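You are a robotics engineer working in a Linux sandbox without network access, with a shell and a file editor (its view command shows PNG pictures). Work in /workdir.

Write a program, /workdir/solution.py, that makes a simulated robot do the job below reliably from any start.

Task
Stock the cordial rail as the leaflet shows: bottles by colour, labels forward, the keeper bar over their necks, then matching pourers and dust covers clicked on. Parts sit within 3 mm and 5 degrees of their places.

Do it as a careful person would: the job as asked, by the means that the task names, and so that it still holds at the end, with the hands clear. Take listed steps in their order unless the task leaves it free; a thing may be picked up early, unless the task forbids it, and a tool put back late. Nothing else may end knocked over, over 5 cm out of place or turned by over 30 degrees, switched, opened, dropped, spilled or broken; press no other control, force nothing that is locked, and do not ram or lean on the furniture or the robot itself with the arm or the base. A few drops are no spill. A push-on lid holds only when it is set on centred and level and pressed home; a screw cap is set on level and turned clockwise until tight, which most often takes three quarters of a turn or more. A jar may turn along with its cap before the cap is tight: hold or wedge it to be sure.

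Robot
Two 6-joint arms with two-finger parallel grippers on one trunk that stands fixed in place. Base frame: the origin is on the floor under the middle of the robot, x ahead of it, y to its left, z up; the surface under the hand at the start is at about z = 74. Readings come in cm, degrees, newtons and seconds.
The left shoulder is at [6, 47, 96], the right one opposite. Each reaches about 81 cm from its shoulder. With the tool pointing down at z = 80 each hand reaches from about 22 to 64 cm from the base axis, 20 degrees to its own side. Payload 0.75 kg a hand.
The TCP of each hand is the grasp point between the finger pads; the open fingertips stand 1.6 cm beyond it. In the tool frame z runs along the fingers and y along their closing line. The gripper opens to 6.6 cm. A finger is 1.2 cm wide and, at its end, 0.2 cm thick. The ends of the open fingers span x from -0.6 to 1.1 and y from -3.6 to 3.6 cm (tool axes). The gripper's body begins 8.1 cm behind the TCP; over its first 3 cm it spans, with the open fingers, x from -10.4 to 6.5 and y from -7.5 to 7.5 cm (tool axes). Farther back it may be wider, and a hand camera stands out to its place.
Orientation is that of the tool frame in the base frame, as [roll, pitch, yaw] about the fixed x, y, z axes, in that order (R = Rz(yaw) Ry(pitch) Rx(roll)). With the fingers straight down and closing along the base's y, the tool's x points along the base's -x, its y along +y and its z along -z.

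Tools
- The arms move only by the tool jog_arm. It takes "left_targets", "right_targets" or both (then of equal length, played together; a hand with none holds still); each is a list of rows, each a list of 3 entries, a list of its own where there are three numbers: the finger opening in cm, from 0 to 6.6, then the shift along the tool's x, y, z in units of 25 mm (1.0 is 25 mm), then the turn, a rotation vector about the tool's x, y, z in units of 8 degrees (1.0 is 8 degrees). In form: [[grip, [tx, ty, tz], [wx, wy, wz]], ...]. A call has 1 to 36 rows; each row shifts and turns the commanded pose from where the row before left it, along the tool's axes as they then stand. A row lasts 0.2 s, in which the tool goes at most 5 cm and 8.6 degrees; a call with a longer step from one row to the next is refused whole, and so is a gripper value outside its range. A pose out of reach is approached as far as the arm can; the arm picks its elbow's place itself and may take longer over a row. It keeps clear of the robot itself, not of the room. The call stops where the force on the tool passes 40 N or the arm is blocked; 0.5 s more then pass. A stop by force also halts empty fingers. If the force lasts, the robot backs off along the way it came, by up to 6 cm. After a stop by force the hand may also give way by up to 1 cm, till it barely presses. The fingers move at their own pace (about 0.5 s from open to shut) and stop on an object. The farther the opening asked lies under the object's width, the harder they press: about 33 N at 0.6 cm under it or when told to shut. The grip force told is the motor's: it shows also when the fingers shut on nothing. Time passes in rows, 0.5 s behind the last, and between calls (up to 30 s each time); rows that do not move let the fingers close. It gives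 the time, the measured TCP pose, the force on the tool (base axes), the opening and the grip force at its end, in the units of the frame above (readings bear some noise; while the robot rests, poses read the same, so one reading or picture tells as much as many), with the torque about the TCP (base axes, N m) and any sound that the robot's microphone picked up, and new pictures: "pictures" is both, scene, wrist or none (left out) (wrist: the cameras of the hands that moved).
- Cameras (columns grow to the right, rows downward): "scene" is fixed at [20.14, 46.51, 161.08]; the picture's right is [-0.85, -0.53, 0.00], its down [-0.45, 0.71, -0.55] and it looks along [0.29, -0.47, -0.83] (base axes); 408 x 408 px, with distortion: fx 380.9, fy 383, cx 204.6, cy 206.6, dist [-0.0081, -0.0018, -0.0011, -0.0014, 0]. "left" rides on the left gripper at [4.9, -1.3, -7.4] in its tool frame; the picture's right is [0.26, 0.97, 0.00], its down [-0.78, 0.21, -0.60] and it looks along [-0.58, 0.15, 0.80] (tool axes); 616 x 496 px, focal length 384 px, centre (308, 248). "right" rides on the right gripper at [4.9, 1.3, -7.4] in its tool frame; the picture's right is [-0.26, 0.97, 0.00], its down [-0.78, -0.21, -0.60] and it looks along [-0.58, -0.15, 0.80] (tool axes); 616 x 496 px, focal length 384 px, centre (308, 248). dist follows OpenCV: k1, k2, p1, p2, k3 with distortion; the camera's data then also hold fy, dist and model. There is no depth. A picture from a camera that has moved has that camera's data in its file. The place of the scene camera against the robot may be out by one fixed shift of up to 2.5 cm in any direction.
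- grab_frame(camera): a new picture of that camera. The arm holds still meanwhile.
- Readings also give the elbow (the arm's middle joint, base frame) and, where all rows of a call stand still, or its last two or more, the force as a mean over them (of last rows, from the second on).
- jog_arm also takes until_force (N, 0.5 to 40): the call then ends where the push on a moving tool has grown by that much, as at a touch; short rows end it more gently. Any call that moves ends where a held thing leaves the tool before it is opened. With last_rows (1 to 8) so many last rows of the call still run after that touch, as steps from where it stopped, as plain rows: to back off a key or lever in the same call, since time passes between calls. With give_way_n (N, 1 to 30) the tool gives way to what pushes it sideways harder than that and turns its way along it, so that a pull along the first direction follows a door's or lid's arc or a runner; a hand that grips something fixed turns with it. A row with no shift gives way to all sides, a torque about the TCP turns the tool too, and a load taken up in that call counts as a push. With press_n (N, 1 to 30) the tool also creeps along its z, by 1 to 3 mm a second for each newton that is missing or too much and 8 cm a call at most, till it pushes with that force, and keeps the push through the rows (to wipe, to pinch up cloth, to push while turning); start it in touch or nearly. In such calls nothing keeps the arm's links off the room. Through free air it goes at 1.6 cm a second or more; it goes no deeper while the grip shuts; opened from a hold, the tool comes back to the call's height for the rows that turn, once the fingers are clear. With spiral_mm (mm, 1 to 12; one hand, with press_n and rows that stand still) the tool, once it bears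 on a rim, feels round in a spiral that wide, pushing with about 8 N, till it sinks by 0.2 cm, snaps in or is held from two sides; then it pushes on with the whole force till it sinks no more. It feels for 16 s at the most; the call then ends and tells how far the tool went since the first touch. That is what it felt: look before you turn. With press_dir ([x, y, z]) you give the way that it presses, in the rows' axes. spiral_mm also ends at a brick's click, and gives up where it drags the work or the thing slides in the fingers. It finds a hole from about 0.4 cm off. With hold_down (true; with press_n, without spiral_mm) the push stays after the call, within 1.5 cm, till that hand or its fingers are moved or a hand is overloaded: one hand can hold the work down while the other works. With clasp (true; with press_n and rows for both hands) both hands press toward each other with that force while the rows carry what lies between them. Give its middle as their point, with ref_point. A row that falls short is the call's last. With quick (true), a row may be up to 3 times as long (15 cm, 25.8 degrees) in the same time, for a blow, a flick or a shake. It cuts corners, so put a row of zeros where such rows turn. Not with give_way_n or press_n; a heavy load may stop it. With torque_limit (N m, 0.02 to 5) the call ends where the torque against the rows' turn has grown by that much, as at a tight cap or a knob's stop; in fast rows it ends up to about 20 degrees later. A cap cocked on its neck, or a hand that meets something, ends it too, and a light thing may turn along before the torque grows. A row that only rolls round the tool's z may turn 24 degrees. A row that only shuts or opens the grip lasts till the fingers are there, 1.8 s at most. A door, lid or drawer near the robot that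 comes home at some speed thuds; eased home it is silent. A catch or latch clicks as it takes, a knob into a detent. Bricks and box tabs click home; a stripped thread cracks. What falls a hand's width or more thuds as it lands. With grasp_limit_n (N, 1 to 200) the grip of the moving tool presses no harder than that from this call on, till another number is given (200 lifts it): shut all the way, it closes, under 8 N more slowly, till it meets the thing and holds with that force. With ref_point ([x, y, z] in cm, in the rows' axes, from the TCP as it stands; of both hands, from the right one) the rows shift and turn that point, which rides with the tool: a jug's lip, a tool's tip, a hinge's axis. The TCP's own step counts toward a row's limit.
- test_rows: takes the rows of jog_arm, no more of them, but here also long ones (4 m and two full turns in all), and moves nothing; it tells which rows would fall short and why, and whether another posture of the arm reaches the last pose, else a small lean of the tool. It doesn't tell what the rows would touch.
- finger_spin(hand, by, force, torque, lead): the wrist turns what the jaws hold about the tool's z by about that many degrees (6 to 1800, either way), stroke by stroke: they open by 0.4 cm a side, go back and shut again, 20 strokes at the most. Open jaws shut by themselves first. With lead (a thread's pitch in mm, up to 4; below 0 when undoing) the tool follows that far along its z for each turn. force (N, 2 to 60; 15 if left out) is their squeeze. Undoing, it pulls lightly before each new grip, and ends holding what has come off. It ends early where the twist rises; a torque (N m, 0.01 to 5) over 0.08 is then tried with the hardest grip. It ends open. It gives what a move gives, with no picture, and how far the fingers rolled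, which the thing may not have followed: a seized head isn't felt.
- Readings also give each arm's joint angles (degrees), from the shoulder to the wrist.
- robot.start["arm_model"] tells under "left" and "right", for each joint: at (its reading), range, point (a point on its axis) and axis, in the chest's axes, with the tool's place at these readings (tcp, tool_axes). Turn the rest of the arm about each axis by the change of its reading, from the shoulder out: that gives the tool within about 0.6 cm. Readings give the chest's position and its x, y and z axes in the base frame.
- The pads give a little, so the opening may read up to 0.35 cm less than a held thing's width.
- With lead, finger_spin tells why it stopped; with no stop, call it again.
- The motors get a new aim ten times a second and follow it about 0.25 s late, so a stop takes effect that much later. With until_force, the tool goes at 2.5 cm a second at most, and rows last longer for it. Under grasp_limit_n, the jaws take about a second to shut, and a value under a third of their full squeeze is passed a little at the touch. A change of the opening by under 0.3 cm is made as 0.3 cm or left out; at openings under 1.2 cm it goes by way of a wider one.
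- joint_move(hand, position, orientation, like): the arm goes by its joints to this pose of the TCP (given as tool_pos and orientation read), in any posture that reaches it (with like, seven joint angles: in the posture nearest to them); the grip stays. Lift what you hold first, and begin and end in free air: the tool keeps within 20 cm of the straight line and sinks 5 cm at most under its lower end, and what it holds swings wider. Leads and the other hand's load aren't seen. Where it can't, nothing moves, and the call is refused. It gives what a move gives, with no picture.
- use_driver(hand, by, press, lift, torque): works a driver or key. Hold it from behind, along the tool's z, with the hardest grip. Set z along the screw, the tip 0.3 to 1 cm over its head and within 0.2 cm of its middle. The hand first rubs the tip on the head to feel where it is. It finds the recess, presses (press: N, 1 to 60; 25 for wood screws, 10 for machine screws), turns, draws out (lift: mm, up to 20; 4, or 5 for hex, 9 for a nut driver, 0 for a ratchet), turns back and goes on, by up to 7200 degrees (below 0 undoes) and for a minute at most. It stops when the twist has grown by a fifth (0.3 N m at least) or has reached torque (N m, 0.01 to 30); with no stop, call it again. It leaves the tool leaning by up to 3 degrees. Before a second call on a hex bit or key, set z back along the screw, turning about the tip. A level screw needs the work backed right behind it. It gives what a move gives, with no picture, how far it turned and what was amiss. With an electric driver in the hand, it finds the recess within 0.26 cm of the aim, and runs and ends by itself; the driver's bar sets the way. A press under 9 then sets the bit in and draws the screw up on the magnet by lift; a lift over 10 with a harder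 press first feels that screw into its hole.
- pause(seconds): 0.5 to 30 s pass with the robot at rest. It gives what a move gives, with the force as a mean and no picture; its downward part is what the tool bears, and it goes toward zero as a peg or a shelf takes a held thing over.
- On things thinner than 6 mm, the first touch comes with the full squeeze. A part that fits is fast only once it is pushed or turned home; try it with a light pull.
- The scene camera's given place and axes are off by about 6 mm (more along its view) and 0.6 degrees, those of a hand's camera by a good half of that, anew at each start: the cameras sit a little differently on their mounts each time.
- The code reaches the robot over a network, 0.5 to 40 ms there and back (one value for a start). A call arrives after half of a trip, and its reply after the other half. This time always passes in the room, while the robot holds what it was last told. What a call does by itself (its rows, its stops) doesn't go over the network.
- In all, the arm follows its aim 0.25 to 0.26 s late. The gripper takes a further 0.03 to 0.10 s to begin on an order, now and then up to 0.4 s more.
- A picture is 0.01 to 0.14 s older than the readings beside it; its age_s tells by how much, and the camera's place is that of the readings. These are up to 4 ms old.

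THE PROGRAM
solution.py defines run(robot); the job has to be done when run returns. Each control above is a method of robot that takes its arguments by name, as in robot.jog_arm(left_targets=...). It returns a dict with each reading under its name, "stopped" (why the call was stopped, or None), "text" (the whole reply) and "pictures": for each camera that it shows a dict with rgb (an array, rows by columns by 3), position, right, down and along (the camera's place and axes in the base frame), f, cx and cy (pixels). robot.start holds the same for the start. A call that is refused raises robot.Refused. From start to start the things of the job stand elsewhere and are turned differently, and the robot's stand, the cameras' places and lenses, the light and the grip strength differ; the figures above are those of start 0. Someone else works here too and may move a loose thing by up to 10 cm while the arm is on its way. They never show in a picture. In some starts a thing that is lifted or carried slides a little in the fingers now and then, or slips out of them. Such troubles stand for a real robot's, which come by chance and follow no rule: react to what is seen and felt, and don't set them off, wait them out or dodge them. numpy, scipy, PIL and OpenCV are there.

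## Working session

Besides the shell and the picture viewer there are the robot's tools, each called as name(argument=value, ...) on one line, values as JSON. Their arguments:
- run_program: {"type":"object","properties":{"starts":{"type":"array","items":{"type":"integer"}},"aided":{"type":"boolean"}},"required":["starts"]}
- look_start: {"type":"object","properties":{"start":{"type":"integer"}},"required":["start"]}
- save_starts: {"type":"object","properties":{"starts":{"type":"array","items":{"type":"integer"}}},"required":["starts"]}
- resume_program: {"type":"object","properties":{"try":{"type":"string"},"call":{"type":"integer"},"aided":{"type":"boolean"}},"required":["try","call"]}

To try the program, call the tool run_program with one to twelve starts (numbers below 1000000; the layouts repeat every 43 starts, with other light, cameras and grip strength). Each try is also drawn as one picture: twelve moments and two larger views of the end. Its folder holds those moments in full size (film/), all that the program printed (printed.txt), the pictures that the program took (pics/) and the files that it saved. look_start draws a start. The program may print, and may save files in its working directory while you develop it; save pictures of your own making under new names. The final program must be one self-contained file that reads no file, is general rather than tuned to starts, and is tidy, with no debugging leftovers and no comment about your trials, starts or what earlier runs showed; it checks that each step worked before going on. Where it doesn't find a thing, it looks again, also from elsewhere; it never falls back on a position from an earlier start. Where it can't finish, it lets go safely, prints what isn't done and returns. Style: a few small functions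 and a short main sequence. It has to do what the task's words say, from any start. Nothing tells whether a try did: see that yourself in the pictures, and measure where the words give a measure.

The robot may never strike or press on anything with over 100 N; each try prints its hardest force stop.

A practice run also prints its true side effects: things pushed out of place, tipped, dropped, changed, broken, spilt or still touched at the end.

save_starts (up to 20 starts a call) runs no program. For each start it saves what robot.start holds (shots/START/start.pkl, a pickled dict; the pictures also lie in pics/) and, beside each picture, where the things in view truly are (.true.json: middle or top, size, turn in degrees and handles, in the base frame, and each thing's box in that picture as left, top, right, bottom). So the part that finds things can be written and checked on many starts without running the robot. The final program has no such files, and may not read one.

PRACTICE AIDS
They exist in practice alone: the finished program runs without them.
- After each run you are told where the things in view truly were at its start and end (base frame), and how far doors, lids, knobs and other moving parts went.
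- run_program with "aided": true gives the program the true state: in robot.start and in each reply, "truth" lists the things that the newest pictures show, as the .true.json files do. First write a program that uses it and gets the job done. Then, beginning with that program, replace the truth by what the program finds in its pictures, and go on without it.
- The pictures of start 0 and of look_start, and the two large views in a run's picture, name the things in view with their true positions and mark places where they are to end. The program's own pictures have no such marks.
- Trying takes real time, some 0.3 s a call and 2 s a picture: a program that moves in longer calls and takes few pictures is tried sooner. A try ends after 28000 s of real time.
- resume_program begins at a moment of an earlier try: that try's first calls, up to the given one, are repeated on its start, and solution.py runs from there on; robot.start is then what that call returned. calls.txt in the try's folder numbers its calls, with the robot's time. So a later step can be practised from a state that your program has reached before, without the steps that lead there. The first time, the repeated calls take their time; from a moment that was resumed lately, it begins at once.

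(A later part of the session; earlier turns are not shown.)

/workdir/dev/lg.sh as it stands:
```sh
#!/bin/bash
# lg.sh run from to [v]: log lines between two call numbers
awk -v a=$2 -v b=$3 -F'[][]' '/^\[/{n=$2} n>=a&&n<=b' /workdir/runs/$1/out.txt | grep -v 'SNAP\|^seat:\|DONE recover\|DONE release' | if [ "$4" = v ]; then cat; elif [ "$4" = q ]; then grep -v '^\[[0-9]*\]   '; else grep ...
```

run_program(starts=[24,13,1,2,3,4,5,6,7,8,9,10], aided=true)

```text
start 24: the program ran to its end; ended at 1583 s after 1052 calls; force stops 0; side effects: none; picture: runs/037_start24/film.png
truly, at the start (base frame, cm): cordial rail middle [47.2, 16.6, 81.1], turned -178.0 degrees; keeper bar middle [44.1, -6.8, 76.2], turned -6.0 degrees; apple cordial bottle middle [39.4, 35.8, 81.8], turned -86.0 degrees; cherry cordial bottle middle [49.0, 28.1, 81.8], turned -86.0 degrees; lemon cordial bottle middle [48.4, 36.5, 81.8], turned -86.0 degrees; blueberry cordial bottle middle [40.0, 27.5, 81.8], turned -86.0 degrees; green pourer middle [46.4, -13.5, 78.3], turned -96.0 degrees; green dust cover middle [33.8, -18.4, 76.9], turned -96.0 degrees; red pourer middle [34.5, -12.2, 78.3], turned -96.0 degrees; red dust cover middle [54.3, -18.9, 75.5], turned -51.0 degrees; yellow pourer middle [67.2, -27.9, 75.3], turned -51.0 degrees; yellow dust cover middle [39.8, -19.1, 76.9], turned -96.0 degrees; blue pourer middle [40.5, -12.9, 78.3], turned -96.0 degrees; blue dust cover middle [44.7, -17.6, 75.5], turned -82.0 degrees; pourer board middle [43.4, -13.2, 75.4], turned -96.0 degrees; bottle board middle [44.2, 32.0, 74.6], turned -86.0 degrees
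truly, at the end (base frame, cm): cordial rail middle [47.2, 16.6, 81.1], turned -178.0 degrees; keeper bar middle [47.2, 16.5, 87.0], turned 2.0 degrees; apple cordial bottle middle [56.4, 16.9, 81.8], turned -175.0 degrees; cherry cordial bottle middle [50.2, 16.6, 81.8], turned -178.0 degrees; lemon cordial bottle middle [44.0, 16.4, 81.8], turned -179.0 degrees; blueberry cordial bottle middle [37.9, 16.1, 81.8], turned -178.0 degrees; green pourer middle [56.4, 16.8, 90.3], turned 90.0 degrees; green dust cover middle [56.4, 16.8, 92.1], turned -74.0 degrees; red pourer middle [50.2, 16.6, 90.3], turned -5.0 degrees; red dust cover middle [50.2, 16.6, 92.1], turned -126.0 degrees; yellow pourer middle [44.0, 16.4, 90.3], turned -113.0 degrees; yellow dust cover middle [44.0, 16.4, 92.1], turned -13.0 degrees; blue pourer middle [37.9, 16.1, 90.3], turned -41.0 degrees; blue dust cover middle [37.9, 16.1, 92.1], turned -166.0 degrees; bottle board middle [44.2, 32.0, 74.6], turned -86.0 degrees; sugar tin middle [53.5, -51.0, 74.9], turned -90.0 degrees
[281] FAIL check_seat the yellow bottle does not sit right
[360] FAIL check_seat the yellow bottle does not sit right
[1052] END blue dust cover [37.79 16.26 92.07] yaw 36.2 tilt 0.6 truth ([37.9, 16.1, 92.1], -166.0, 0)
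[1052] real 2101 cpu 141 pics 156

start 13: the program ran to its end; ended at 2095 s after 1321 calls; force stops 0; side effects: none; picture: runs/037_start13/film.png
truly, at the start (base frame, cm): cordial rail middle [51.9, 12.2, 81.1], turned 96.0 degrees; keeper bar middle [46.6, -14.3, 76.2], turned -3.0 degrees; apple cordial bottle middle [39.9, 41.5, 81.8], turned -80.0 degrees; cherry cordial bottle middle [50.2, 34.8, 81.8], turned -80.0 degrees; lemon cordial bottle middle [48.8, 43.1, 81.8], turned -80.0 degrees; blueberry cordial bottle middle [41.4, 33.3, 81.8], turned -80.0 degrees; green pourer middle [49.3, -20.9, 78.3], turned -93.0 degrees; green dust cover middle [35.4, -22.7, 75.5], turned 173.0 degrees; red pourer middle [28.3, -19.9, 75.8], turned 34.0 degrees; red dust cover middle [59.3, -28.8, 75.5], turned -29.0 degrees; yellow pourer middle [55.2, -21.2, 78.3], turned -93.0 degrees; yellow dust cover middle [40.2, -24.4, 75.5], turned -6.0 degrees; blue pourer middle [43.3, -20.6, 78.3], turned -93.0 degrees; blue dust cover middle [49.0, -27.1, 76.9], turned -93.0 degrees; pourer board middle [46.3, -20.8, 75.4], turned -93.0 degrees; bottle board middle [45.1, 38.2, 74.6], turned -80.0 degrees
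truly, at the end (base frame, cm): cordial rail middle [51.9, 12.2, 81.1], turned 96.0 degrees; keeper bar middle [51.9, 12.1, 87.0], turned 97.0 degrees; apple cordial bottle middle [52.8, 2.8, 81.8], turned 95.0 degrees; cherry cordial bottle middle [52.2, 9.0, 81.8], turned 99.0 degrees; lemon cordial bottle middle [51.5, 15.1, 81.8], turned 96.0 degrees; blueberry cordial bottle middle [50.7, 21.4, 81.8], turned 97.0 degrees; green pourer middle [52.8, 2.8, 90.3], turned 14.0 degrees; green dust cover middle [35.6, -22.6, 75.5], turned 105.0 degrees; red pourer middle [52.2, 9.0, 90.3], turned -151.0 degrees; red dust cover middle [52.2, 9.0, 92.1], turned -171.0 degrees; yellow pourer middle [51.5, 15.1, 90.3], turned 115.0 degrees; yellow dust cover middle [51.5, 15.1, 92.1], turned -160.0 degrees; blue pourer middle [50.7, 21.4, 90.3], turned 67.0 degrees; blue dust cover middle [50.7, 21.4, 92.1], turned 114.0 degrees; bottle board middle [45.1, 38.2, 74.6], turned -80.0 degrees; sugar tin middle [53.5, -51.0, 74.9], turned -90.0 degrees
[86] FAIL carry the left arm has no free way
[86] FAIL carry the left arm has no free way
[86] FAIL carry the left arm has no free way
[124] FAIL carry the left arm has no free way
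[210] FAIL check_seat the red bottle does not sit right
[297] FAIL check_seat the yellow bottle does not sit right
[517] FAIL check_seat the rail is not where it was
[523] FAIL check_seat the rail is not where it was
[562] FAIL pick the left arm stopped: stopped in row 1 (left hand): the held thing left the tool; the commanded pose is now the measured one
[688] FAIL pick the right arm stopped: stopped in row 3 (right hand): the held thing left the tool; the commanded pose is now the measured one
[1321] END blue dust cover [51.13 21.09 92.21] yaw -174.1 tilt 0.1 truth ([50.7, 21.4, 92.1], 114.0, 0)
[1321] real 2601 cpu 180 pics 218

start 1: the program ran to its end; ended at 876 s after 483 calls; force stops 0; side effects: none; picture: runs/037_start1/film.png
truly, at the start (base frame, cm): cordial rail middle [57.1, 12.5, 81.1], turned 108.0 degrees; keeper bar middle [49.8, -10.2, 76.2], turned 0.0 degrees; apple cordial bottle middle [47.4, 47.4, 81.8], turned -106.0 degrees; cherry cordial bottle middle [53.6, 36.8, 81.8], turned -106.0 degrees; lemon cordial bottle middle [56.0, 44.9, 81.8], turned -106.0 degrees; blueberry cordial bottle middle [45.0, 39.3, 81.8], turned -106.0 degrees; green pourer middle [54.3, -19.6, 76.1], turned 82.0 degrees; green dust cover middle [40.7, -22.8, 76.9], turned -90.0 degrees; red pourer middle [35.2, -17.5, 76.1], turned 157.0 degrees; red dust cover middle [61.1, -22.4, 75.5], turned 92.0 degrees; yellow pourer middle [63.6, -16.2, 76.1], turned 18.0 degrees; yellow dust cover middle [44.5, -20.7, 75.5], turned 26.0 degrees; blue pourer middle [46.7, -16.6, 78.3], turned -90.0 degrees; blue dust cover middle [52.7, -22.9, 76.9], turned -90.0 degrees; pourer board middle [49.7, -16.7, 75.4], turned -90.0 degrees;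 bottle board middle [50.5, 42.1, 74.6], turned -106.0 degrees
truly, at the end (base frame, cm): cordial rail middle [57.1, 12.5, 81.1], turned 108.0 degrees; keeper bar middle [49.8, -10.2, 76.2], turned 0.0 degrees; apple cordial bottle middle [47.4, 47.4, 81.8], turned -106.0 degrees; cherry cordial bottle middle [58.0, 9.5, 81.8], turned 107.0 degrees; lemon cordial bottle middle [56.1, 15.5, 81.8], turned 108.0 degrees; blueberry cordial bottle middle [54.1, 21.2, 81.8], turned 107.0 degrees; green pourer middle [54.3, -19.6, 76.1], turned 82.0 degrees; green dust cover middle [40.7, -22.8, 76.9], turned -90.0 degrees; red pourer middle [35.2, -17.5, 76.1], turned 157.0 degrees; red dust cover middle [61.1, -22.4, 75.5], turned 92.0 degrees; yellow pourer middle [63.6, -16.2, 76.1], turned 18.0 degrees; yellow dust cover middle [44.5, -20.7, 75.5], turned 26.0 degrees; blue pourer middle [46.7, -16.6, 78.3], turned -90.0 degrees; blue dust cover middle [52.7, -22.9, 76.9], turned -90.0 degrees; bottle board middle [50.5, 42.1, 74.6], turned -106.0 degrees; sugar tin middle [58.5, -46.0, 74.9], turned -90.0 degrees
[82] FAIL pick the green bottle is not where it was
[100] FAIL pick the green bottle is not where it was
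[113] FAIL pick the green bottle is not where it was
[154] FAIL carry the left arm has no free way
[277] FAIL carry the left arm has no free way
[277] FAIL carry the left arm has no free way
[425] FAIL pick the green bottle is not where it was
[433] FAIL pick the green bottle is not where it was
[443] FAIL pick the green bottle is not where it was
[454] FAIL pick the green bottle is not where it was
[467] FAIL pick the green bottle is not where it was
[482] FAIL pick the green bottle is not where it was
[483] END blue dust cover [ 52.87 -22.66  76.91] yaw -27.1 tilt 0.2 truth ([52.7, -22.9, 76.9], -90.0, 0)
[483] real 1058 cpu 107 pics 106

start 2: the program ran to its end; ended at 1857 s after 1157 calls; force stops 0; side effects: none; picture: runs/037_start2/film.png
truly, at the start (base frame, cm): cordial rail middle [51.9, 7.2, 81.1], turned 39.0 degrees; keeper bar middle [50.5, -15.5, 76.2], turned 0.0 degrees; apple cordial bottle middle [46.4, 38.4, 81.8], turned -111.0 degrees; cherry cordial bottle middle [51.8, 27.3, 81.8], turned -111.0 degrees; lemon cordial bottle middle [54.8, 35.2, 81.8], turned -111.0 degrees; blueberry cordial bottle middle [43.4, 30.5, 81.8], turned -111.0 degrees; green pourer middle [53.5, -22.0, 78.3], turned -90.0 degrees; green dust cover middle [35.0, -24.4, 75.2], turned -152.0 degrees; red pourer middle [41.5, -22.0, 78.3], turned -90.0 degrees; red dust cover middle [64.4, -29.5, 75.5], turned -21.0 degrees; yellow pourer middle [64.4, -21.6, 76.1], turned 19.0 degrees; yellow dust cover middle [47.5, -28.2, 76.9], turned -90.0 degrees; blue pourer middle [47.5, -22.0, 78.3], turned -90.0 degrees; blue dust cover middle [57.0, -26.7, 75.5], turned 77.0 degrees; pourer board middle [50.5, -22.0, 75.4], turned -90.0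 degrees; bottle board middle [49.1, 32.8, 74.6], turned -111.0 degrees
truly, at the end (base frame, cm): cordial rail middle [51.9, 7.2, 81.1], turned 39.0 degrees; keeper bar middle [51.8, 7.3, 87.0], turned 39.0 degrees; apple cordial bottle middle [44.5, 1.4, 81.8], turned 38.0 degrees; cherry cordial bottle middle [49.3, 5.2, 81.8], turned 38.0 degrees; lemon cordial bottle middle [54.2, 9.1, 81.8], turned 38.0 degrees; blueberry cordial bottle middle [59.1, 12.9, 81.8], turned 39.0 degrees; green pourer middle [44.5, 1.4, 90.3], turned -151.0 degrees; green dust cover middle [44.5, 1.4, 92.1], turned -22.0 degrees; red pourer middle [49.3, 5.2, 90.3], turned -17.0 degrees; red dust cover middle [49.3, 5.2, 92.1], turned 37.0 degrees; yellow pourer middle [54.2, 9.1, 90.3], turned -94.0 degrees; yellow dust cover middle [54.2, 9.1, 92.1], turned -27.0 degrees; blue pourer middle [59.1, 12.9, 90.3], turned 90.0 degrees; blue dust cover middle [59.1, 12.9, 92.1], turned 42.0 degrees; bottle board middle [49.1, 32.8, 74.6], turned -111.0 degrees; sugar tin middle [58.5, -51.0, 74.9], turned -90.0 degrees
[86] FAIL carry the left arm has no free way
[243] FAIL carry the left arm has no free way
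[297] FAIL check_seat the red bottle does not sit right
[383] FAIL check_seat the red bottle does not sit right
[557] MOVED green dust cover [35.0, -24.4, 75.2] [33.6, -23.5, 74.7] -152.0 174.0 93 [array([ 35.96,  41.83, 108.06]), array([ 46.25, -15.72,  76.89])
[1157] END blue dust cover [59.12 12.68 91.98] yaw -115.4 tilt 0.1 truth ([59.1, 12.9, 92.1], 42.0, 0)
[1157] real 2360 cpu 150 pics 185

start 3: the program ran to its end; ended at 1823 s after 1208 calls; force stops 0; side effects: none; picture: runs/037_start3/film.png
truly, at the start (base frame, cm): cordial rail middle [51.9, 4.8, 81.1], turned 92.0 degrees; keeper bar middle [43.6, -15.5, 76.2], turned -1.0 degrees; apple cordial bottle middle [42.8, 36.6, 81.8], turned -96.0 degrees; cherry cordial bottle middle [51.0, 27.3, 81.8], turned -96.0 degrees; lemon cordial bottle middle [51.8, 35.7, 81.8], turned -96.0 degrees; blueberry cordial bottle middle [42.0, 28.2, 81.8], turned -96.0 degrees; green pourer middle [46.5, -22.1, 78.3], turned -91.0 degrees; green dust cover middle [34.5, -28.1, 76.9], turned -91.0 degrees; red pourer middle [30.1, -24.0, 76.1], turned -126.0 degrees; red dust cover middle [56.9, -27.6, 75.5], turned 51.0 degrees; yellow pourer middle [52.5, -22.1, 78.3], turned -91.0 degrees; yellow dust cover middle [40.5, -28.2, 76.9], turned -91.0 degrees; blue pourer middle [40.5, -22.0, 78.3], turned -91.0 degrees; blue dust cover middle [49.4, -26.7, 75.5], turned 171.0 degrees; pourer board middle [43.5, -22.0, 75.4], turned -91.0 degrees; bottle board middle [46.9, 32.0, 74.6], turned -96.0 degrees
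truly, at the end (base frame, cm): cordial rail middle [51.9, 4.8, 81.1], turned 92.0 degrees; keeper bar middle [52.0, 4.9, 87.0], turned 92.0 degrees; apple cordial bottle middle [52.4, -4.4, 81.8], turned 93.0 degrees; cherry cordial bottle middle [52.2, 1.7, 81.8], turned 93.0 degrees; lemon cordial bottle middle [51.9, 7.9, 81.8], turned 93.0 degrees; blueberry cordial bottle middle [51.7, 14.1, 81.8], turned 93.0 degrees; green pourer middle [52.4, -4.4, 90.3], turned 168.0 degrees; green dust cover middle [52.4, -4.4, 92.1], turned 159.0 degrees; red pourer middle [52.2, 1.7, 90.3], turned -157.0 degrees; red dust cover middle [52.2, 1.7, 92.1], turned -173.0 degrees; yellow pourer middle [51.9, 7.9, 90.3], turned -170.0 degrees; yellow dust cover middle [51.9, 7.9, 92.1], turned 15.0 degrees; blue pourer middle [51.7, 14.1, 90.3], turned 162.0 degrees; blue dust cover middle [51.7, 14.1, 92.1], turned 134.0 degrees; bottle board middle [46.9, 32.0, 74.6], turned -96.0 degrees; sugar tin middle [53.5, -51.0, 74.9], turned -90.0 degrees
[92] FAIL carry the left arm has no free way
[410] FAIL check_seat the blue bottle does not sit right
[499] FAIL check_seat the rail is not where it was
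[505] FAIL check_seat the rail is not where it was
[537] FAIL carry the right arm has no free way
[695] FAIL aim the red pourer is not seen in the hand
[935] FAIL insert the green dust cover did not go in
[1208] END blue dust cover [51.54 14.21 92.19] yaw -25.4 tilt 0.2 truth ([51.7, 14.1, 92.1], 134.0, 0)
[1208] real 2370 cpu 146 pics 180

start 4: the program ran to its end; ended at 1972 s after 1350 calls; force stops 0; side effects: none; picture: runs/037_start4/film.png
truly, at the start (base frame, cm): cordial rail middle [49.4, 12.8, 81.1], turned -117.0 degrees; keeper bar middle [45.7, -8.4, 76.2], turned -1.0 degrees; apple cordial bottle middle [39.7, 44.2, 81.8], turned -79.0 degrees; cherry cordial bottle middle [50.2, 37.6, 81.8], turned -79.0 degrees; lemon cordial bottle middle [48.6, 45.9, 81.8], turned -79.0 degrees; blueberry cordial bottle middle [41.3, 35.9, 81.8], turned -79.0 degrees; green pourer middle [48.6, -14.9, 78.3], turned -91.0 degrees; green dust cover middle [35.8, -19.4, 75.5], turned -29.0 degrees; red pourer middle [32.4, -11.7, 76.1], turned 111.0 degrees; red dust cover middle [61.8, -20.0, 75.1], turned 43.0 degrees; yellow pourer middle [59.3, -15.8, 76.1], turned 149.0 degrees; yellow dust cover middle [40.8, -18.0, 75.5], turned 102.0 degrees; blue pourer middle [42.6, -14.9, 78.3], turned -91.0 degrees; blue dust cover middle [48.6, -21.1, 76.9], turned -91.0 degrees; pourer board middle [45.6, -14.9, 75.4], turned -91.0 degrees; bottle board middle [44.9, 40.9, 74.6], turned -79.0 degrees
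truly, at the end (base frame, cm): cordial rail middle [49.4, 12.8, 81.1], turned -117.0 degrees; keeper bar middle [49.4, 12.8, 87.0], turned 63.0 degrees; apple cordial bottle middle [53.7, 20.9, 81.8], turned -116.0 degrees; cherry cordial bottle middle [50.9, 15.5, 81.8], turned -116.0 degrees; lemon cordial bottle middle [48.0, 10.0, 81.8], turned -117.0 degrees; blueberry cordial bottle middle [45.1, 4.5, 81.8], turned -117.0 degrees; green pourer middle [53.7, 20.9, 90.3], turned 136.0 degrees; green dust cover middle [53.7, 20.9, 92.1], turned -99.0 degrees; red pourer middle [50.9, 15.5, 90.3], turned -152.0 degrees; red dust cover middle [50.9, 15.5, 92.1], turned -82.0 degrees; yellow pourer middle [48.0, 10.0, 90.3], turned -124.0 degrees; yellow dust cover middle [48.0, 10.0, 92.1], turned -22.0 degrees; blue pourer middle [45.1, 4.5, 90.3], turned -171.0 degrees; blue dust cover middle [45.1, 4.5, 92.1], turned -151.0 degrees; bottle board middle [44.9, 40.9, 74.6], turned -79.0 degrees; sugar tin middle [53.5, -46.0, 74.9], turned -90.0 degrees
[204] FAIL check_seat the yellow bottle does not sit right
[273] FAIL check_seat the yellow bottle does not sit right
[877] FAIL pick the fingers missed the green dust cover
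[912] MOVED green dust cover [31.0, 6.3, 75.7] [32.3, 6.3, 74.8] -117.0 -43.0 91 [array([ 36.07,  42.  , 108.02]), array([30.38,  6.55, 76.87])]
[1027] FAIL aim out of the right arm's reach
[1041] MOVED red dust cover [52.9, -28.0, 75.8] [52.3, -27.0, 74.7] -24.0 36.0 93 [array([ 36.26,  42.29, 108.14]), array([ 52.78, -28.36,  76.1 ])]
[1120] FAIL insert the red dust cover did not go in
[1350] END blue dust cover [44.73  4.41 92.16] yaw 8.0 tilt 0.7 truth ([45.1, 4.5, 92.1], -151.0, 0)
[1350] real 2546 cpu 168 pics 194

start 5: the program ran to its end; ended at 1736 s after 1126 calls; force stops 0; side effects: none; picture: runs/037_start5/film.png
truly, at the start (base frame, cm): cordial rail middle [54.1, 7.4, 81.1], turned 80.0 degrees; keeper bar middle [45.7, -14.2, 76.2], turned -7.0 degrees; apple cordial bottle middle [40.9, 42.3, 81.8], turned -94.0 degrees; cherry cordial bottle middle [49.3, 33.3, 81.8], turned -94.0 degrees; lemon cordial bottle middle [49.9, 41.7, 81.8], turned -94.0 degrees; blueberry cordial bottle middle [40.3, 34.0, 81.8], turned -94.0 degrees; green pourer middle [47.8, -21.1, 78.3], turned -97.0 degrees; green dust cover middle [34.0, -23.8, 75.5], turned 154.0 degrees; red pourer middle [29.5, -17.6, 75.3], turned 119.0 degrees; red dust cover middle [55.3, -29.4, 75.5], turned -45.0 degrees; yellow pourer middle [53.8, -21.8, 78.3], turned -97.0 degrees; yellow dust cover middle [41.1, -26.5, 76.9], turned -97.0 degrees; blue pourer middle [41.9, -20.3, 78.3], turned -97.0 degrees; blue dust cover middle [47.1, -27.2, 76.9], turned -97.0 degrees; pourer board middle [44.9, -20.7, 75.4], turned -97.0 degrees
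truly, at the end (base frame, cm): cordial rail middle [54.1, 7.4, 81.1], turned 80.0 degrees; keeper bar middle [54.1, 7.3, 87.0], turned 80.0 degrees; apple cordial bottle middle [52.4, -1.8, 81.8], turned 76.0 degrees; cherry cordial bottle middle [53.5, 4.4, 81.8], turned 79.0 degrees; lemon cordial bottle middle [54.6, 10.3, 81.8], turned 79.0 degrees; blueberry cordial bottle middle [55.6, 16.5, 81.8], turned 82.0 degrees; green pourer middle [52.4, -1.8, 90.3], turned 86.0 degrees; green dust cover middle [52.4, -1.8, 92.1], turned -131.0 degrees; red pourer middle [53.5, 4.4, 90.3], turned -178.0 degrees; red dust cover middle [53.5, 4.4, 92.1], turned -178.0 degrees; yellow pourer middle [54.6, 10.3, 90.3], turned 66.0 degrees; yellow dust cover middle [54.6, 10.3, 92.1], turned 141.0 degrees; blue pourer middle [55.6, 16.5, 90.3], turned 3.0 degrees; blue dust cover middle [55.6, 16.5, 92.1], turned -99.0 degrees; bottle board middle [45.1, 37.8, 74.6], turned -94.0 degrees; sugar tin middle [53.5, -51.0, 74.9], turned -90.0 degrees
[86] FAIL carry the left arm has no free way
[86] FAIL carry the left arm has no free way
[205] FAIL carry the left arm has no free way
[302] FAIL aim the blue bottle is not seen in the hand
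[320] FAIL aim the blue bottle is not seen in the hand
[1126] END blue dust cover [55.74 16.71 92.13] yaw 141.7 tilt 0.5 truth ([55.6, 16.5, 92.1], -99.0, 0)
[1126] real 2301 cpu 148 pics 169

start 6: the program ran to its end; ended at 1663 s after 1143 calls; force stops 0; side effects: none; picture: runs/037_start6/film.png
truly, at the start (base frame, cm): cordial rail middle [51.8, 17.6, 81.1], turned 171.0 degrees; keeper bar middle [47.3, -10.5, 76.2], turned 8.0 degrees; apple cordial bottle middle [46.6, 38.6, 81.8], turned -94.0 degrees; cherry cordial bottle middle [55.0, 29.6, 81.8], turned -94.0 degrees; lemon cordial bottle middle [55.6, 37.9, 81.8], turned -94.0 degrees; blueberry cordial bottle middle [46.0, 30.2, 81.8], turned -94.0 degrees; green pourer middle [51.1, -16.6, 78.3], turned -82.0 degrees; green dust cover middle [41.5, -21.6, 75.5], turned 43.0 degrees; red pourer middle [39.2, -18.2, 78.3], turned -82.0 degrees; red dust cover middle [57.9, -21.9, 76.9], turned -82.0 degrees; yellow pourer middle [68.2, -20.7, 75.3], turned -178.0 degrees; yellow dust cover middle [48.1, -22.9, 75.5], turned 136.0 degrees; blue pourer middle [45.2, -17.4, 78.3], turned -82.0 degrees; blue dust cover middle [52.7, -20.7, 75.5], turned 3.0 degrees; pourer board middle [48.1, -17.0, 75.4], turned -82.0 degrees; bottle board middle [50.8, 34.1, 74.6], turned -94.0 degrees
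truly, at the end (base frame, cm): cordial rail middle [51.8, 17.6, 81.1], turned 171.0 degrees; keeper bar middle [51.9, 17.6, 87.0], turned 171.0 degrees; apple cordial bottle middle [60.9, 16.1, 81.8], turned 171.0 degrees; cherry cordial bottle middle [55.0, 17.1, 81.8], turned 171.0 degrees; lemon cordial bottle middle [48.8, 18.0, 81.8], turned 171.0 degrees; blueberry cordial bottle middle [42.6, 19.1, 81.8], turned 173.0 degrees; green pourer middle [60.9, 16.1, 90.3], turned -95.0 degrees; green dust cover middle [60.9, 16.1, 92.1], turned -104.0 degrees; red pourer middle [55.0, 17.1, 90.3], turned 29.0 degrees; red dust cover middle [55.0, 17.1, 92.1], turned -172.0 degrees; yellow pourer middle [48.8, 18.0, 90.3], turned -38.0 degrees; yellow dust cover middle [48.8, 18.0, 92.1], turned -91.0 degrees; blue pourer middle [42.6, 19.1, 90.3], turned -26.0 degrees; blue dust cover middle [42.6, 19.1, 92.1], turned -127.0 degrees; bottle board middle [50.8, 34.1, 74.6], turned -94.0 degrees; sugar tin middle [58.5, -51.0, 74.9], turned -90.0 degrees
[139] FAIL check_seat the green bottle does not sit right
[1143] END blue dust cover [42.47 19.17 92.17] yaw 73.1 tilt 0.7 truth ([42.6, 19.1, 92.1], -127.0, 0)
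[1143] real 2198 cpu 143 pics 178

start 7: the program ran to its end; ended at 1679 s after 1101 calls; force stops 0; side effects: none; picture: runs/037_start7/film.png
truly, at the start (base frame, cm): cordial rail middle [45.9, 6.5, 81.1], turned -166.0 degrees; keeper bar middle [47.7, -7.8, 76.2], turned -6.0 degrees; apple cordial bottle middle [39.3, 44.4, 81.8], turned -85.0 degrees; cherry cordial bottle middle [49.0, 36.8, 81.8], turned -85.0 degrees; lemon cordial bottle middle [48.2, 45.2, 81.8], turned -85.0 degrees; blueberry cordial bottle middle [40.0, 36.0, 81.8], turned -85.0 degrees; green pourer middle [49.9, -14.6, 78.3], turned -96.0 degrees; green dust cover middle [39.2, -19.8, 75.5], turned 123.0 degrees; red pourer middle [34.9, -10.8, 76.1], turned 67.0 degrees; red dust cover middle [55.2, -21.4, 76.9], turned -96.0 degrees; yellow pourer middle [63.2, -18.9, 75.3], turned -38.0 degrees; yellow dust cover middle [45.8, -18.8, 75.5], turned 149.0 degrees; blue pourer middle [44.0, -14.0, 78.3], turned -96.0 degrees; blue dust cover middle [51.3, -21.0, 75.5], turned 174.0 degrees; pourer board middle [47.0, -14.3, 75.4], turned -96.0 degrees; bottle board middle [44.1, 40.6, 74.6], turned -85.0 degrees
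truly, at the end (base frame, cm): cordial rail middle [45.9, 6.5, 81.1], turned -166.0 degrees; keeper bar middle [45.8, 6.5, 87.0], turned 14.0 degrees; apple cordial bottle middle [55.0, 8.7, 81.8], turned -166.0 degrees; cherry cordial bottle middle [49.0, 7.2, 81.8], turned -163.0 degrees; lemon cordial bottle middle [42.9, 5.8, 81.8], turned -166.0 degrees; blueberry cordial bottle middle [36.9, 4.1, 81.8], turned -166.0 degrees; green pourer middle [55.0, 8.7, 90.3], turned 113.0 degrees; green dust cover middle [55.0, 8.7, 92.1], turned -84.0 degrees; red pourer middle [49.0, 7.2, 90.3], turned 33.0 degrees; red dust cover middle [66.0, -2.9, 74.7], turned 131.0 degrees; yellow pourer middle [42.9, 5.8, 90.3], turned -83.0 degrees; yellow dust cover middle [42.9, 5.8, 92.1], turned -46.0 degrees; blue pourer middle [36.9, 4.1, 90.3], turned -31.0 degrees; blue dust cover middle [36.9, 4.1, 92.1], turned -40.0 degrees; bottle board middle [44.1, 40.6, 74.6], turned -85.0 degrees; sugar tin middle [53.5, -46.0, 74.9], turned -90.0 degrees
[493] FAIL aim the green pourer is not seen in the hand
[502] FAIL aim the green pourer is not seen in the hand
[855] FAIL insert the red dust cover did not go in
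[911] MOVED red dust cover [50.6, 6.2, 92.0] [55.1, 4.0, 77.9] -18.0 -75.0 4 [array([44.92, 12.75, 95.44]), array([49.44,  6.02, 95.19])]
[912] MOVED red dust cover [55.1, 4.0, 77.9] [66.0, -2.9, 74.7] -75.0 131.0 93 [array([44.92, 12.75, 95.44]), array([48.63,  5.25, 95.92])]
[913] FAIL fasten the red dust cover did not click
[1101] END blue dust cover [36.3   3.98 92.1 ] yaw 117.8 tilt 0.7 truth ([36.9, 4.1, 92.1], -40.0, 0)
[1101] real 2239 cpu 167 pics 171

start 8: the program ran to its end; ended at 1758 s after 1225 calls; force stops 0; side effects: none; picture: runs/037_start8/film.png
truly, at the start (base frame, cm): cordial rail middle [49.7, 11.5, 81.1], turned -47.0 degrees; keeper bar middle [47.4, -12.9, 76.2], turned -6.0 degrees; apple cordial bottle middle [41.3, 43.0, 81.8], turned -103.0 degrees; cherry cordial bottle middle [48.1, 32.8, 81.8], turned -103.0 degrees; lemon cordial bottle middle [50.0, 41.0, 81.8], turned -103.0 degrees; blueberry cordial bottle middle [39.4, 34.8, 81.8], turned -103.0 degrees; green pourer middle [49.7, -19.7, 78.3], turned -96.0 degrees; green dust cover middle [37.1, -24.6, 76.9], turned -96.0 degrees; red pourer middle [32.3, -21.8, 76.1], turned 48.0 degrees; red dust cover middle [57.9, -29.7, 75.4], turned -149.0 degrees; yellow pourer middle [61.5, -24.7, 76.1], turned 102.0 degrees; yellow dust cover middle [43.1, -25.3, 76.9], turned -96.0 degrees; blue pourer middle [45.0, -22.3, 76.1], turned 106.0 degrees; blue dust cover middle [49.1, -25.9, 76.9], turned -96.0 degrees; pourer board middle [46.7, -19.4, 75.4], turned -96.0 degrees
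truly, at the end (base frame, cm): cordial rail middle [49.7, 11.5, 81.1], turned -47.0 degrees; keeper bar middle [49.7, 11.6, 87.0], turned 133.0 degrees; apple cordial bottle middle [43.4, 18.3, 81.8], turned -48.0 degrees; cherry cordial bottle middle [47.6, 13.8, 81.8], turned -49.0 degrees; lemon cordial bottle middle [51.8, 9.3, 81.8], turned -46.0 degrees; blueberry cordial bottle middle [56.2, 4.8, 81.8], turned -44.0 degrees; green pourer middle [43.4, 18.3, 90.3], turned 125.0 degrees; green dust cover middle [43.4, 18.3, 92.1], turned 19.0 degrees; red pourer middle [47.6, 13.8, 90.3], turned -131.0 degrees; red dust cover middle [47.6, 13.8, 92.1], turned -170.0 degrees; yellow pourer middle [51.8, 9.3, 90.3], turned 68.0 degrees; yellow dust cover middle [51.8, 9.3, 92.1], turned -144.0 degrees; blue pourer middle [56.2, 4.8, 90.3], turned 21.0 degrees; blue dust cover middle [56.2, 4.8, 92.1], turned -9.0 degrees; bottle board middle [44.7, 37.9, 74.6], turned -103.0 degrees; sugar tin middle [53.5, -51.0, 74.9], turned -90.0 degrees
[146] FAIL check_seat the blue bottle does not sit right
[387] FAIL check_seat the red bottle does not sit right
[1225] END blue dust cover [55.81  5.36 92.07] yaw -8.7 tilt 1.6 truth ([56.2, 4.8, 92.1], -9.0, 0)
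[1225] real 2332 cpu 142 pics 176

start 9: the program ran to its end; ended at 1635 s after 1049 calls; force stops 0; side effects: none; picture: runs/037_start9/film.png
truly, at the start (base frame, cm): cordial rail middle [48.0, 4.2, 81.1], turned 34.0 degrees; keeper bar middle [44.2, -15.7, 76.2], turned 6.0 degrees; apple cordial bottle middle [40.0, 40.3, 81.8], turned -86.0 degrees; cherry cordial bottle middle [49.5, 32.5, 81.8], turned -86.0 degrees; lemon cordial bottle middle [49.0, 40.9, 81.8], turned -86.0 degrees; blueberry cordial bottle middle [40.6, 31.9, 81.8], turned -86.0 degrees; green pourer middle [47.8, -21.9, 78.3], turned -84.0 degrees; green dust cover middle [29.5, -25.6, 75.2], turned -158.0 degrees; red pourer middle [35.9, -23.1, 78.3], turned -84.0 degrees; red dust cover middle [54.4, -27.5, 76.9], turned -84.0 degrees; yellow pourer middle [53.8, -21.3, 78.3], turned -84.0 degrees; yellow dust cover middle [43.0, -27.3, 75.5], turned 111.0 degrees; blue pourer middle [41.9, -22.5, 78.3], turned -84.0 degrees; blue dust cover middle [48.5, -28.1, 76.9], turned -84.0 degrees; pourer board middle [44.9, -22.2, 75.4], turned -84.0 degrees
truly, at the end (base frame, cm): cordial rail middle [48.0, 4.2, 81.1], turned 34.0 degrees; keeper bar middle [48.0, 4.2, 87.0], turned 34.0 degrees; apple cordial bottle middle [40.3, -1.2, 81.8], turned 34.0 degrees; cherry cordial bottle middle [45.5, 2.4, 81.8], turned 35.0 degrees; lemon cordial bottle middle [50.6, 5.9, 81.8], turned 34.0 degrees; blueberry cordial bottle middle [55.7, 9.4, 81.8], turned 32.0 degrees; green pourer middle [40.3, -1.2, 90.3], turned -50.0 degrees; green dust cover middle [40.3, -1.2, 92.1], turned 108.0 degrees; red pourer middle [45.5, 2.4, 90.3], turned 33.0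 degrees; red dust cover middle [45.5, 2.4, 92.1], turned 15.0 degrees; yellow pourer middle [50.6, 5.9, 90.3], turned -142.0 degrees; yellow dust cover middle [50.6, 5.9, 92.1], turned -67.0 degrees; blue pourer middle [55.7, 9.4, 90.3], turned 4.0 degrees; blue dust cover middle [55.7, 9.4, 92.1], turned 24.0 degrees; bottle board middle [44.7, 36.4, 74.6], turned -86.0 degrees; sugar tin middle [53.5, -51.0, 74.9], turned -90.0 degrees
[294] FAIL check_seat the red bottle does not sit right
[1049] END blue dust cover [55.58  9.8  92.12] yaw -10.6 tilt 0.2 truth ([55.7, 9.4, 92.1], 24.0, 0)
[1049] real 2112 cpu 131 pics 168

start 10: the program ran to its end; ended at 2282 s after 979 calls; force stops 0; side effects: cr apple is still touched; picture: runs/037_start10/film.png
truly, at the start (base frame, cm): cordial rail middle [51.2, 8.8, 81.1], turned 116.0 degrees; keeper bar middle [50.4, -13.8, 76.2], turned 2.0 degrees; apple cordial bottle middle [45.4, 40.8, 81.8], turned -77.0 degrees; cherry cordial bottle middle [56.0, 34.6, 81.8], turned -77.0 degrees; lemon cordial bottle middle [54.2, 42.8, 81.8], turned -77.0 degrees; blueberry cordial bottle middle [47.2, 32.6, 81.8], turned -77.0 degrees; green pourer middle [53.7, -20.2, 78.3], turned -88.0 degrees; green dust cover middle [39.8, -26.3, 75.5], turned 100.0 degrees; red pourer middle [33.8, -14.4, 75.9], turned -117.0 degrees; red dust cover middle [57.6, -24.9, 75.5], turned 156.0 degrees; yellow pourer middle [63.3, -17.7, 76.1], turned 89.0 degrees; yellow dust cover middle [44.2, -25.4, 75.5], turned 81.0 degrees; blue pourer middle [47.7, -20.4, 78.3], turned -88.0 degrees; blue dust cover middle [53.3, -24.3, 75.5], turned 133.0 degrees; pourer board middle [50.7, -20.3, 75.4], turned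 -88.0 degrees; bottle board middle [50.7, 37.7, 74.6], turned -77.0 degrees
truly, at the end (base frame, cm): cordial rail middle [51.2, 8.8, 81.1], turned 116.0 degrees; keeper bar middle [50.4, -13.8, 76.2], turned 2.0 degrees; apple cordial bottle middle [23.1, 0.4, 77.5], turned 59.0 degrees; cherry cordial bottle middle [52.6, 6.0, 81.8], turned 114.0 degrees; lemon cordial bottle middle [49.9, 11.7, 81.8], turned 115.0 degrees; blueberry cordial bottle middle [47.2, 17.2, 81.8], turned 117.0 degrees; green pourer middle [53.7, -20.2, 78.3], turned -88.0 degrees; green dust cover middle [39.8, -26.3, 75.5], turned 100.0 degrees; red pourer middle [33.8, -14.4, 75.9], turned -117.0 degrees; red dust cover middle [57.6, -24.9, 75.5], turned 156.0 degrees; yellow pourer middle [63.3, -17.7, 76.1], turned 89.0 degrees; yellow dust cover middle [44.2, -25.4, 75.5], turned 81.0 degrees; blue pourer middle [47.7, -20.4, 78.3], turned -88.0 degrees; blue dust cover middle [53.3, -24.3, 75.5], turned 133.0 degrees; sugar tin middle [58.5, -51.0, 74.9], turned -90.0 degrees; pourer board middle [50.7, -20.3, 75.4], turned -88.0 degrees
[88] FAIL carry the left arm has no free way
[102] MOVED apple cordial bottle [28.3, 0.4, 80.9] [23.1, 0.4, 77.3] 46.0 59.0 50 [array([29.26,  1.16, 87.75]), array([ 35.85, -42.03, 108.37])]
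[130] FAIL locate the left arm has no free way
[210] FAIL check_seat the red bottle does not sit right
[665] FAIL locate the left arm stopped: left hand out of reach, approached as far as the arm can
[888] FAIL locate the left arm stopped: left hand out of reach, approached as far as the arm can
[979] FAIL locate the left arm stopped: left hand out of reach, approached as far as the arm can
[979] END blue dust cover [ 53.4  -24.19  75.51] yaw 40.1 tilt 93.5 truth ([53.3, -24.3, 75.5], 133.0, 93)
[979] real 2968 cpu 195 pics 304
```

```bash
cd /workdir; grep -h "Not in place\|is stocked" runs/037_*/out.txt | sort | uniq -c; grep -n "green dust\|^seat\|^free_hands" runs/037_start13/out.txt | grep -v "^[0-9]*:\[[0-9]*\]    " | sed 's/  */ /g' | cut -c1-200 | tail -40
```

```text
      1 Not in place: green dust cover
      2 Not in place: keeper bar, green bottle, green pourer, red pourer, yellow pourer, blue pourer, green dust cover, red dust cover, yellow dust cover, blue dust cover
      1 Not in place: red dust cover
      8 The rail is stocked.
596:[696] fit green dust cover 177 0.99 turn [-0.01 -0.06 0.01] move [-0. 0. 0.] pic 121
894:[1053] fit green dust cover 119 0.92 turn [ 0.01 0.06 -0.01] move [ 0.01 -0. -0. ] pic 172
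895:[1053] fit green dust cover 119 0.92 turn [ 0. 0. -0.01] move [ 0. -0. 0.] pic 172
898:[1053] DONE locate green dust cover [ 35.39 -22.91 75.61] yaw 22.8 tilt 93.6 truth ([35.4, -22.6, 75.5], 112.0, 94) t 2134
899:seat: no hand can take the green dust cover
902:[1057] fit green dust cover 100 0.79 turn [ 0.01 0.04 -0.07] move [-0. -0. -0.] pic 174
903:[1057] fit green dust cover 100 0.79 turn [ 0. 0.01 -0.01] move [ 0. -0. -0.] pic 174
905:[1057] DONE locate green dust cover [ 35.4 -22.95 75.55] yaw 27.2 tilt 93.0 truth ([35.4, -22.6, 75.5], 112.0, 94) t 2142
906:seat: no hand can take the green dust cover
909:[1061] fit green dust cover 128 0.94 turn [-0. -0.02 0.01] move [-0. 0. 0.] pic 176
910:[1061] fit green dust cover 128 0.94 turn [-0. -0. 0.] move [-0. 0. 0.] pic 176
912:[1061] DONE locate green dust cover [ 35.43 -22.92 75.55] yaw 26.1 tilt 93.1 truth ([35.4, -22.6, 75.5], 112.0, 94) t 2153
913:seat: no hand can take the green dust cover
975:[1143] fit green dust cover 105 0.98 turn [ 0. -0.02 -0.06] move [-0. -0. 0.] pic 187
1100:[1299] fit green dust cover 136 0.87 turn [0.01 0.13 0.03] move [ 0.01 -0. 0. ] pic 207
1101:[1299] fit green dust cover 135 0.87 turn [ 0.01 0.05 -0. ] move [ 0. -0. -0.] pic 207
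1102:[1299] DONE locate green dust cover [ 35.51 -22.85 75.46] yaw 16.6 tilt 94.7 truth ([35.6, -22.6, 75.5], 105.0, 94) t 2540
1103:seat: no hand can take the green dust cover
1106:[1303] fit green dust cover 147 0.94 turn [-0. -0. 0.01] move [0. 0. 0.] pic 209
1107:[1303] fit green dust cover 147 0.94 turn [-0. -0.01 0. ] move [ 0. -0. 0.] pic 209
1108:[1303] DONE locate green dust cover [ 35.65 -22.92 75.56] yaw 17.8 tilt 94.4 truth ([35.6, -22.6, 75.5], 105.0, 94) t 2549
1109:seat: no hand can take the green dust cover
1112:[1307] fit green dust cover 154 0.99 turn [0. 0. 0.] move [-0. 0. -0.] pic 211
1113:[1307] fit green dust cover 154 0.99 turn [-0. 0. 0.02] move [0. 0. 0.] pic 211
1114:[1307] DONE locate green dust cover [ 35.57 -22.88 75.53] yaw 18.2 tilt 94.3 truth ([35.6, -22.6, 75.5], 105.0, 94) t 2560
1115:seat: no hand can take the green dust cover
1118:[1312] fit green dust cover 131 0.85 turn [ 0. -0.03 -0.06] move [ 0. -0. 0.] pic 213
1119:[1312] fit green dust cover 131 0.85 turn [-0. -0.01 -0.01] move [ 0. -0. 0.] pic 213
1120:[1312] DONE locate green dust cover [ 35.63 -22.87 75.62] yaw 20.4 tilt 93.9 truth ([35.6, -22.6, 75.5], 105.0, 94) t 2575
1121:seat: no hand can take the green dust cover
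1124:[1316] fit green dust cover 146 0.94 turn [0.01 0.12 0.09] move [-0. 0. -0.] pic 215
1125:[1316] fit green dust cover 146 0.94 turn [0. 0.06 0.04] move [-0. 0. -0.] pic 215
1126:[1316] DONE locate green dust cover [ 35.61 -22.93 75.56] yaw 38.8 tilt 92.0 truth ([35.6, -22.6, 75.5], 105.0, 94) t 2585
1127:seat: no hand can take the green dust cover
1130:[1320] fit green dust cover 128 0.98 turn [-0. -0.07 -0.06] move [ 0. -0. 0.] pic 217
1131:[1320] fit green dust cover 128 0.98 turn [0. 0.02 0.01] move [-0. 0. -0.] pic 217
1132:[1320] DONE locate green dust cover [ 35.62 -22.9 75.53] yaw 25.3 tilt 93.2 truth ([35.6, -22.6, 75.5], 105.0, 94) t 2595
1133:seat: no hand can take the green dust cover
1136:Not in place: green dust cover
1148:[1321] END green dust cover [ 35.62 -22.9 75.53] yaw 25.3 tilt 93.2 truth ([35.6, -22.6, 75.5], 105.0, 94)
```

```bash
cd /workdir; grep -h "^seat:\|^free_hands:\|^recover:\|^explore:" runs/037_*/out.txt | sed 's/green\|red\|yellow\|blue/X/' | sort | uniq -c | sort -rn; grep -h "CAL" runs/037_*/out.txt | sed 's/  */ /g' | cut -c1-75 | head -48 | awk '{$1="";print}' | paste - - - - | sed 's/CAL//g; s/board.*\] *board/B/' | cut -c1-10 >/dev/null; grep -h LABEL runs/037_*/out.txt | awk '{print $6, $8}' | sort | awk '{e=$2<0?-$2:$2; n[$1]++; s[$1]+=e*e; if(e>2.5)big[$1]=big[$1]" "$2} END{for(k in n) print k,n[k],sqrt(s[k]/n[k]),big[k]}'
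```

```text
     17 seat: no hand can take the X dust cover
     15 seat: the left arm has no free way
     14 seat: the X bottle does not sit right
      9 seat: the X bottle is not where it was
      6 free_hands: the left arm has no free way
      5 seat: the X bottle had to be set down for another grasp
      4 seat: the rail is not where it was
      4 seat: the X dust cover had to be set down for another grasp
      3 seat: the left arm stopped: left hand out of reach, approached as far as the arm can
      3 seat: the X pourer is not seen in the hand
      3 seat: the X dust cover did not go in
      2 seat: the X bottle is not seen in the hand
      1 seat: the right arm stopped: stopped in row 3 (right hand): the held thing left the tool; the commanded pose is now the measuX one
      1 seat: the right arm has no free way
      1 seat: the left arm stopped: stopped in row 1 (left hand): the held thing left the tool; the commanded pose is now the measuX one
      1 seat: the fingers missed the X dust cover
      1 seat: the X dust cover did not click
      1 seat: out of the right arm's reach
0 71 6.13766  51.1
1 29 0.802582 
2 24 0.853913 
3 11 5.84567  -17.8 -7.2
4 1 0.2 
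```

```bash
cd /workdir; dev/lg.sh 037_start10 60 135 q; dev/lg.sh 037_start10 88 104 v | head -40; dev/lg.sh 037_start13 60 160 q
```

```text
[66] DONE explore t 361
[70] LABEL green bottle extra 0 err -0.2
[70] DONE locate green bottle [45.25 40.89 81.83] yaw -77.4 tilt 0.2 truth ([45.4, 40.8, 81.8], -77.0, 0) t 372
[70] ROUTE green bottle 2.7 left w 2.0 3.6 3.6 tilt 40 cam over at [0.48 0.01 13.15] -> tilt 40 cam over at [0.48 0.01 13.15] cpu 0.3
[88] DONE pick green bottle [45.42 41.05 96.38] yaw -77.3 tilt 0.2 truth ([45.5, 41.0, 96.2], -77.0, 0) t 400
[88] FAIL carry the left arm has no free way
[88] ROUTE green bottle 30.0 left w 2.0 0.0 0.0 tilt 39 cam over at [0.44 0.01 13.1] -> DETOUR cpu 0.3
[102] MOVED apple cordial bottle [28.3, 0.4, 80.9] [23.1, 0.4, 77.3] 46.0 59.0 50 [array([29.26, 1.16, 87.75]), array([35.85, -42.03, 108.37])]
[104] DONE put_down green bottle [28.64 0.45 81.26] yaw 46.0 tilt 0.6 truth ([23.1, 0.4, 77.3], 59.0, 50) t 428
[130] FAIL locate the left arm has no free way
[88] left slide 1 moved [0.19 0.14 10.92] F [-0. -0. -7.] w 1.97 miss [0.51 -0. 0.03] [0.12 0.16 -0.01] 
[88] DONE pick green bottle [45.42 41.05 96.38] yaw -77.3 tilt 0.2 truth ([45.5, 41.0, 96.2], -77.0, 0) t 400
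[88] FAIL carry the left arm has no free way
[88] ROUTE green bottle 30.0 left w 2.0 0.0 0.0 tilt 39 cam over at [0.44 0.01 13.1] -> DETOUR cpu 0.3
[93] left line_up 4 moved [-0.04 -0.06 -0.75] F [0. -0. -1.] w 1.97 miss [-0.13 -0.19 -0.22] [0.02 -0.11 0.07] 
[94] left slide 1 moved [0.08 0.15 -0.24] F [0. -1. -2.] w 1.97 miss [-0.09 -0. -0.05] [0.1 0.04 0.05] 
[95] left slide 1 moved [-0.03 -0. -0.24] F [1. -1. -0.] w 1.97 miss [-0.1 -0. 0.15] [0.07 0.04 0.03] 
[96] left slide 1 moved [0.02 0.01 -0.11] F [1. -0. -1.] w 1.97 miss [-0.1 0. 0.15] [0.09 0.05 0.13] 
[97] left slide 1 moved [0.01 0.02 -0.2] F [-0. -1. 0.] w 1.97 miss [-0.18 0.08 0.15] [0.09 0.07 0.15] 
[98] left slide 1 moved [0.02 -0.04 0.] F [-3. 2. 4.] w 1.97 miss [-0.32 0.22 0.24] [0.11 0.03 0.37] 
[99] left slide 1 moved [-0.02 -0.08 -0.03] F [-2. 1. 4.] w 1.97 miss [-0.52 0.31 0.41] [0.09 -0.06 0.55] 
[99] left sink 6 moved [0.07 0.05 -0.82] F [-2. 1. 4.] w 1.97 miss [-0.52 0.31 0.41] [0.09 -0.06 0.55] 
[101] left grip 1 moved [-0.02 0.05 -0.01] F [-1. 1. -1.] w 3.16 miss [0.13 -0.02 -0.26] [-0.03 0.04 -0.01] 
[102] left slide 1 moved [0.31 0.29 0.41] F [0. 0. -4.] w 3.16 miss [0.12 0.11 -0.32] [-0.02 0. -0.14] 
[102] MOVED apple cordial bottle [28.3, 0.4, 80.9] [23.1, 0.4, 77.3] 46.0 59.0 50 [array([29.26, 1.16, 87.75]), array([35.85, -42.03, 108.37])]
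[103] left slide 1 moved [0.89 0.62 1.62] F [2. -4. -4.] w 3.16 miss [-0.76 -0.51 0.3] [0.21 -0.08 0.34] 
[104] left slide 1 moved [1.09 1.51 1.73] F [-1. -0. -3.] w 3.16 miss [0.29 0.32 -0.17] [0.07 0.1 -0.07] 
[104] DONE put_down green bottle [28.64 0.45 81.26] yaw 46.0 tilt 0.6 truth ([23.1, 0.4, 77.3], 59.0, 50) t 428
[64] DONE explore t 360
[68] LABEL green bottle extra 0 err 0.1
[68] DONE locate green bottle [40.51 41.19 81.81] yaw -80.3 tilt 0.2 truth ([39.9, 41.5, 81.8], -80.0, 0) t 373
[68] ROUTE green bottle 2.2 left w 2.0 3.6 3.6 tilt 34 cam over at [0.46 0.14 13.22] -> tilt 34 cam over at [0.46 0.14 13.22] cpu 0.3
[86] DONE pick green bottle [40.58 41.23 96.37] yaw -80.4 tilt 0.6 truth ([40.0, 41.6, 96.2], -81.0, 0) t 397
[86] FAIL carry the left arm has no free way
[86] ROUTE green bottle 1.2 left w 2.0 0.0 3.6 tilt 34 cam over at [0.4 0.12 13.16] -> tilt 34 cam over at [0.4 0.12 13.16] cpu 0.1
[86] FAIL carry the left arm has no free way
[86] ROUTE green bottle 1.2 left w 2.0 0.0 3.6 tilt 34 cam over at [0.4 0.12 13.16] -> tilt 34 cam over at [0.4 0.12 13.16] cpu 0.1
[86] FAIL carry the left arm has no free way
[100] DONE put_down green bottle [39.62 13.9 81.12] yaw -170.2 tilt 0.3 truth ([39.3, 14.2, 81.0], -171.0, 0) t 421
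[106] LABEL red bottle extra 0 err -0.2
[106] DONE locate red bottle [50.73 34.43 81.79] yaw -80.6 tilt 0.4 truth ([50.2, 34.8, 81.8], -80.0, 0) t 433
[106] ROUTE red bottle 2.0 left w 2.0 3.6 3.6 tilt 25 cam over at [0.46 0.04 13.33] -> tilt 25 cam over at [0.46 0.04 13.33] cpu 0.2
[124] DONE pick red bottle [50.7 34.45 96.33] yaw -80.4 tilt 0.2 truth ([50.2, 34.8, 96.3], -79.0, 1) t 455
[124] FAIL carry the left arm has no free way
[124] ROUTE red bottle 30.0 left w 2.0 0.0 0.0 tilt 25 cam over at [0.44 0.04 13.53] -> DETOUR cpu 0.3
[140] DONE put_down red bottle [27.98 6.83 81.08] yaw -173.6 tilt 0.4 truth ([27.5, 7.0, 81.0], -172.0, 0) t 480
[145] LABEL red bottle extra 0 err 1.2
[145] DONE locate red bottle [27.79 6.69 80.91] yaw -171.2 tilt 0.3 truth ([27.5, 7.0, 81.0], -172.0, 0) t 488
[145] ROUTE red bottle 1.0 left w 2.0 3.6 3.6 tilt 23 cam under at [-0.08 -0.06 13.59] -> tilt 23 cam under at [-0.08 -0.06 13.59] cpu 0.3
```

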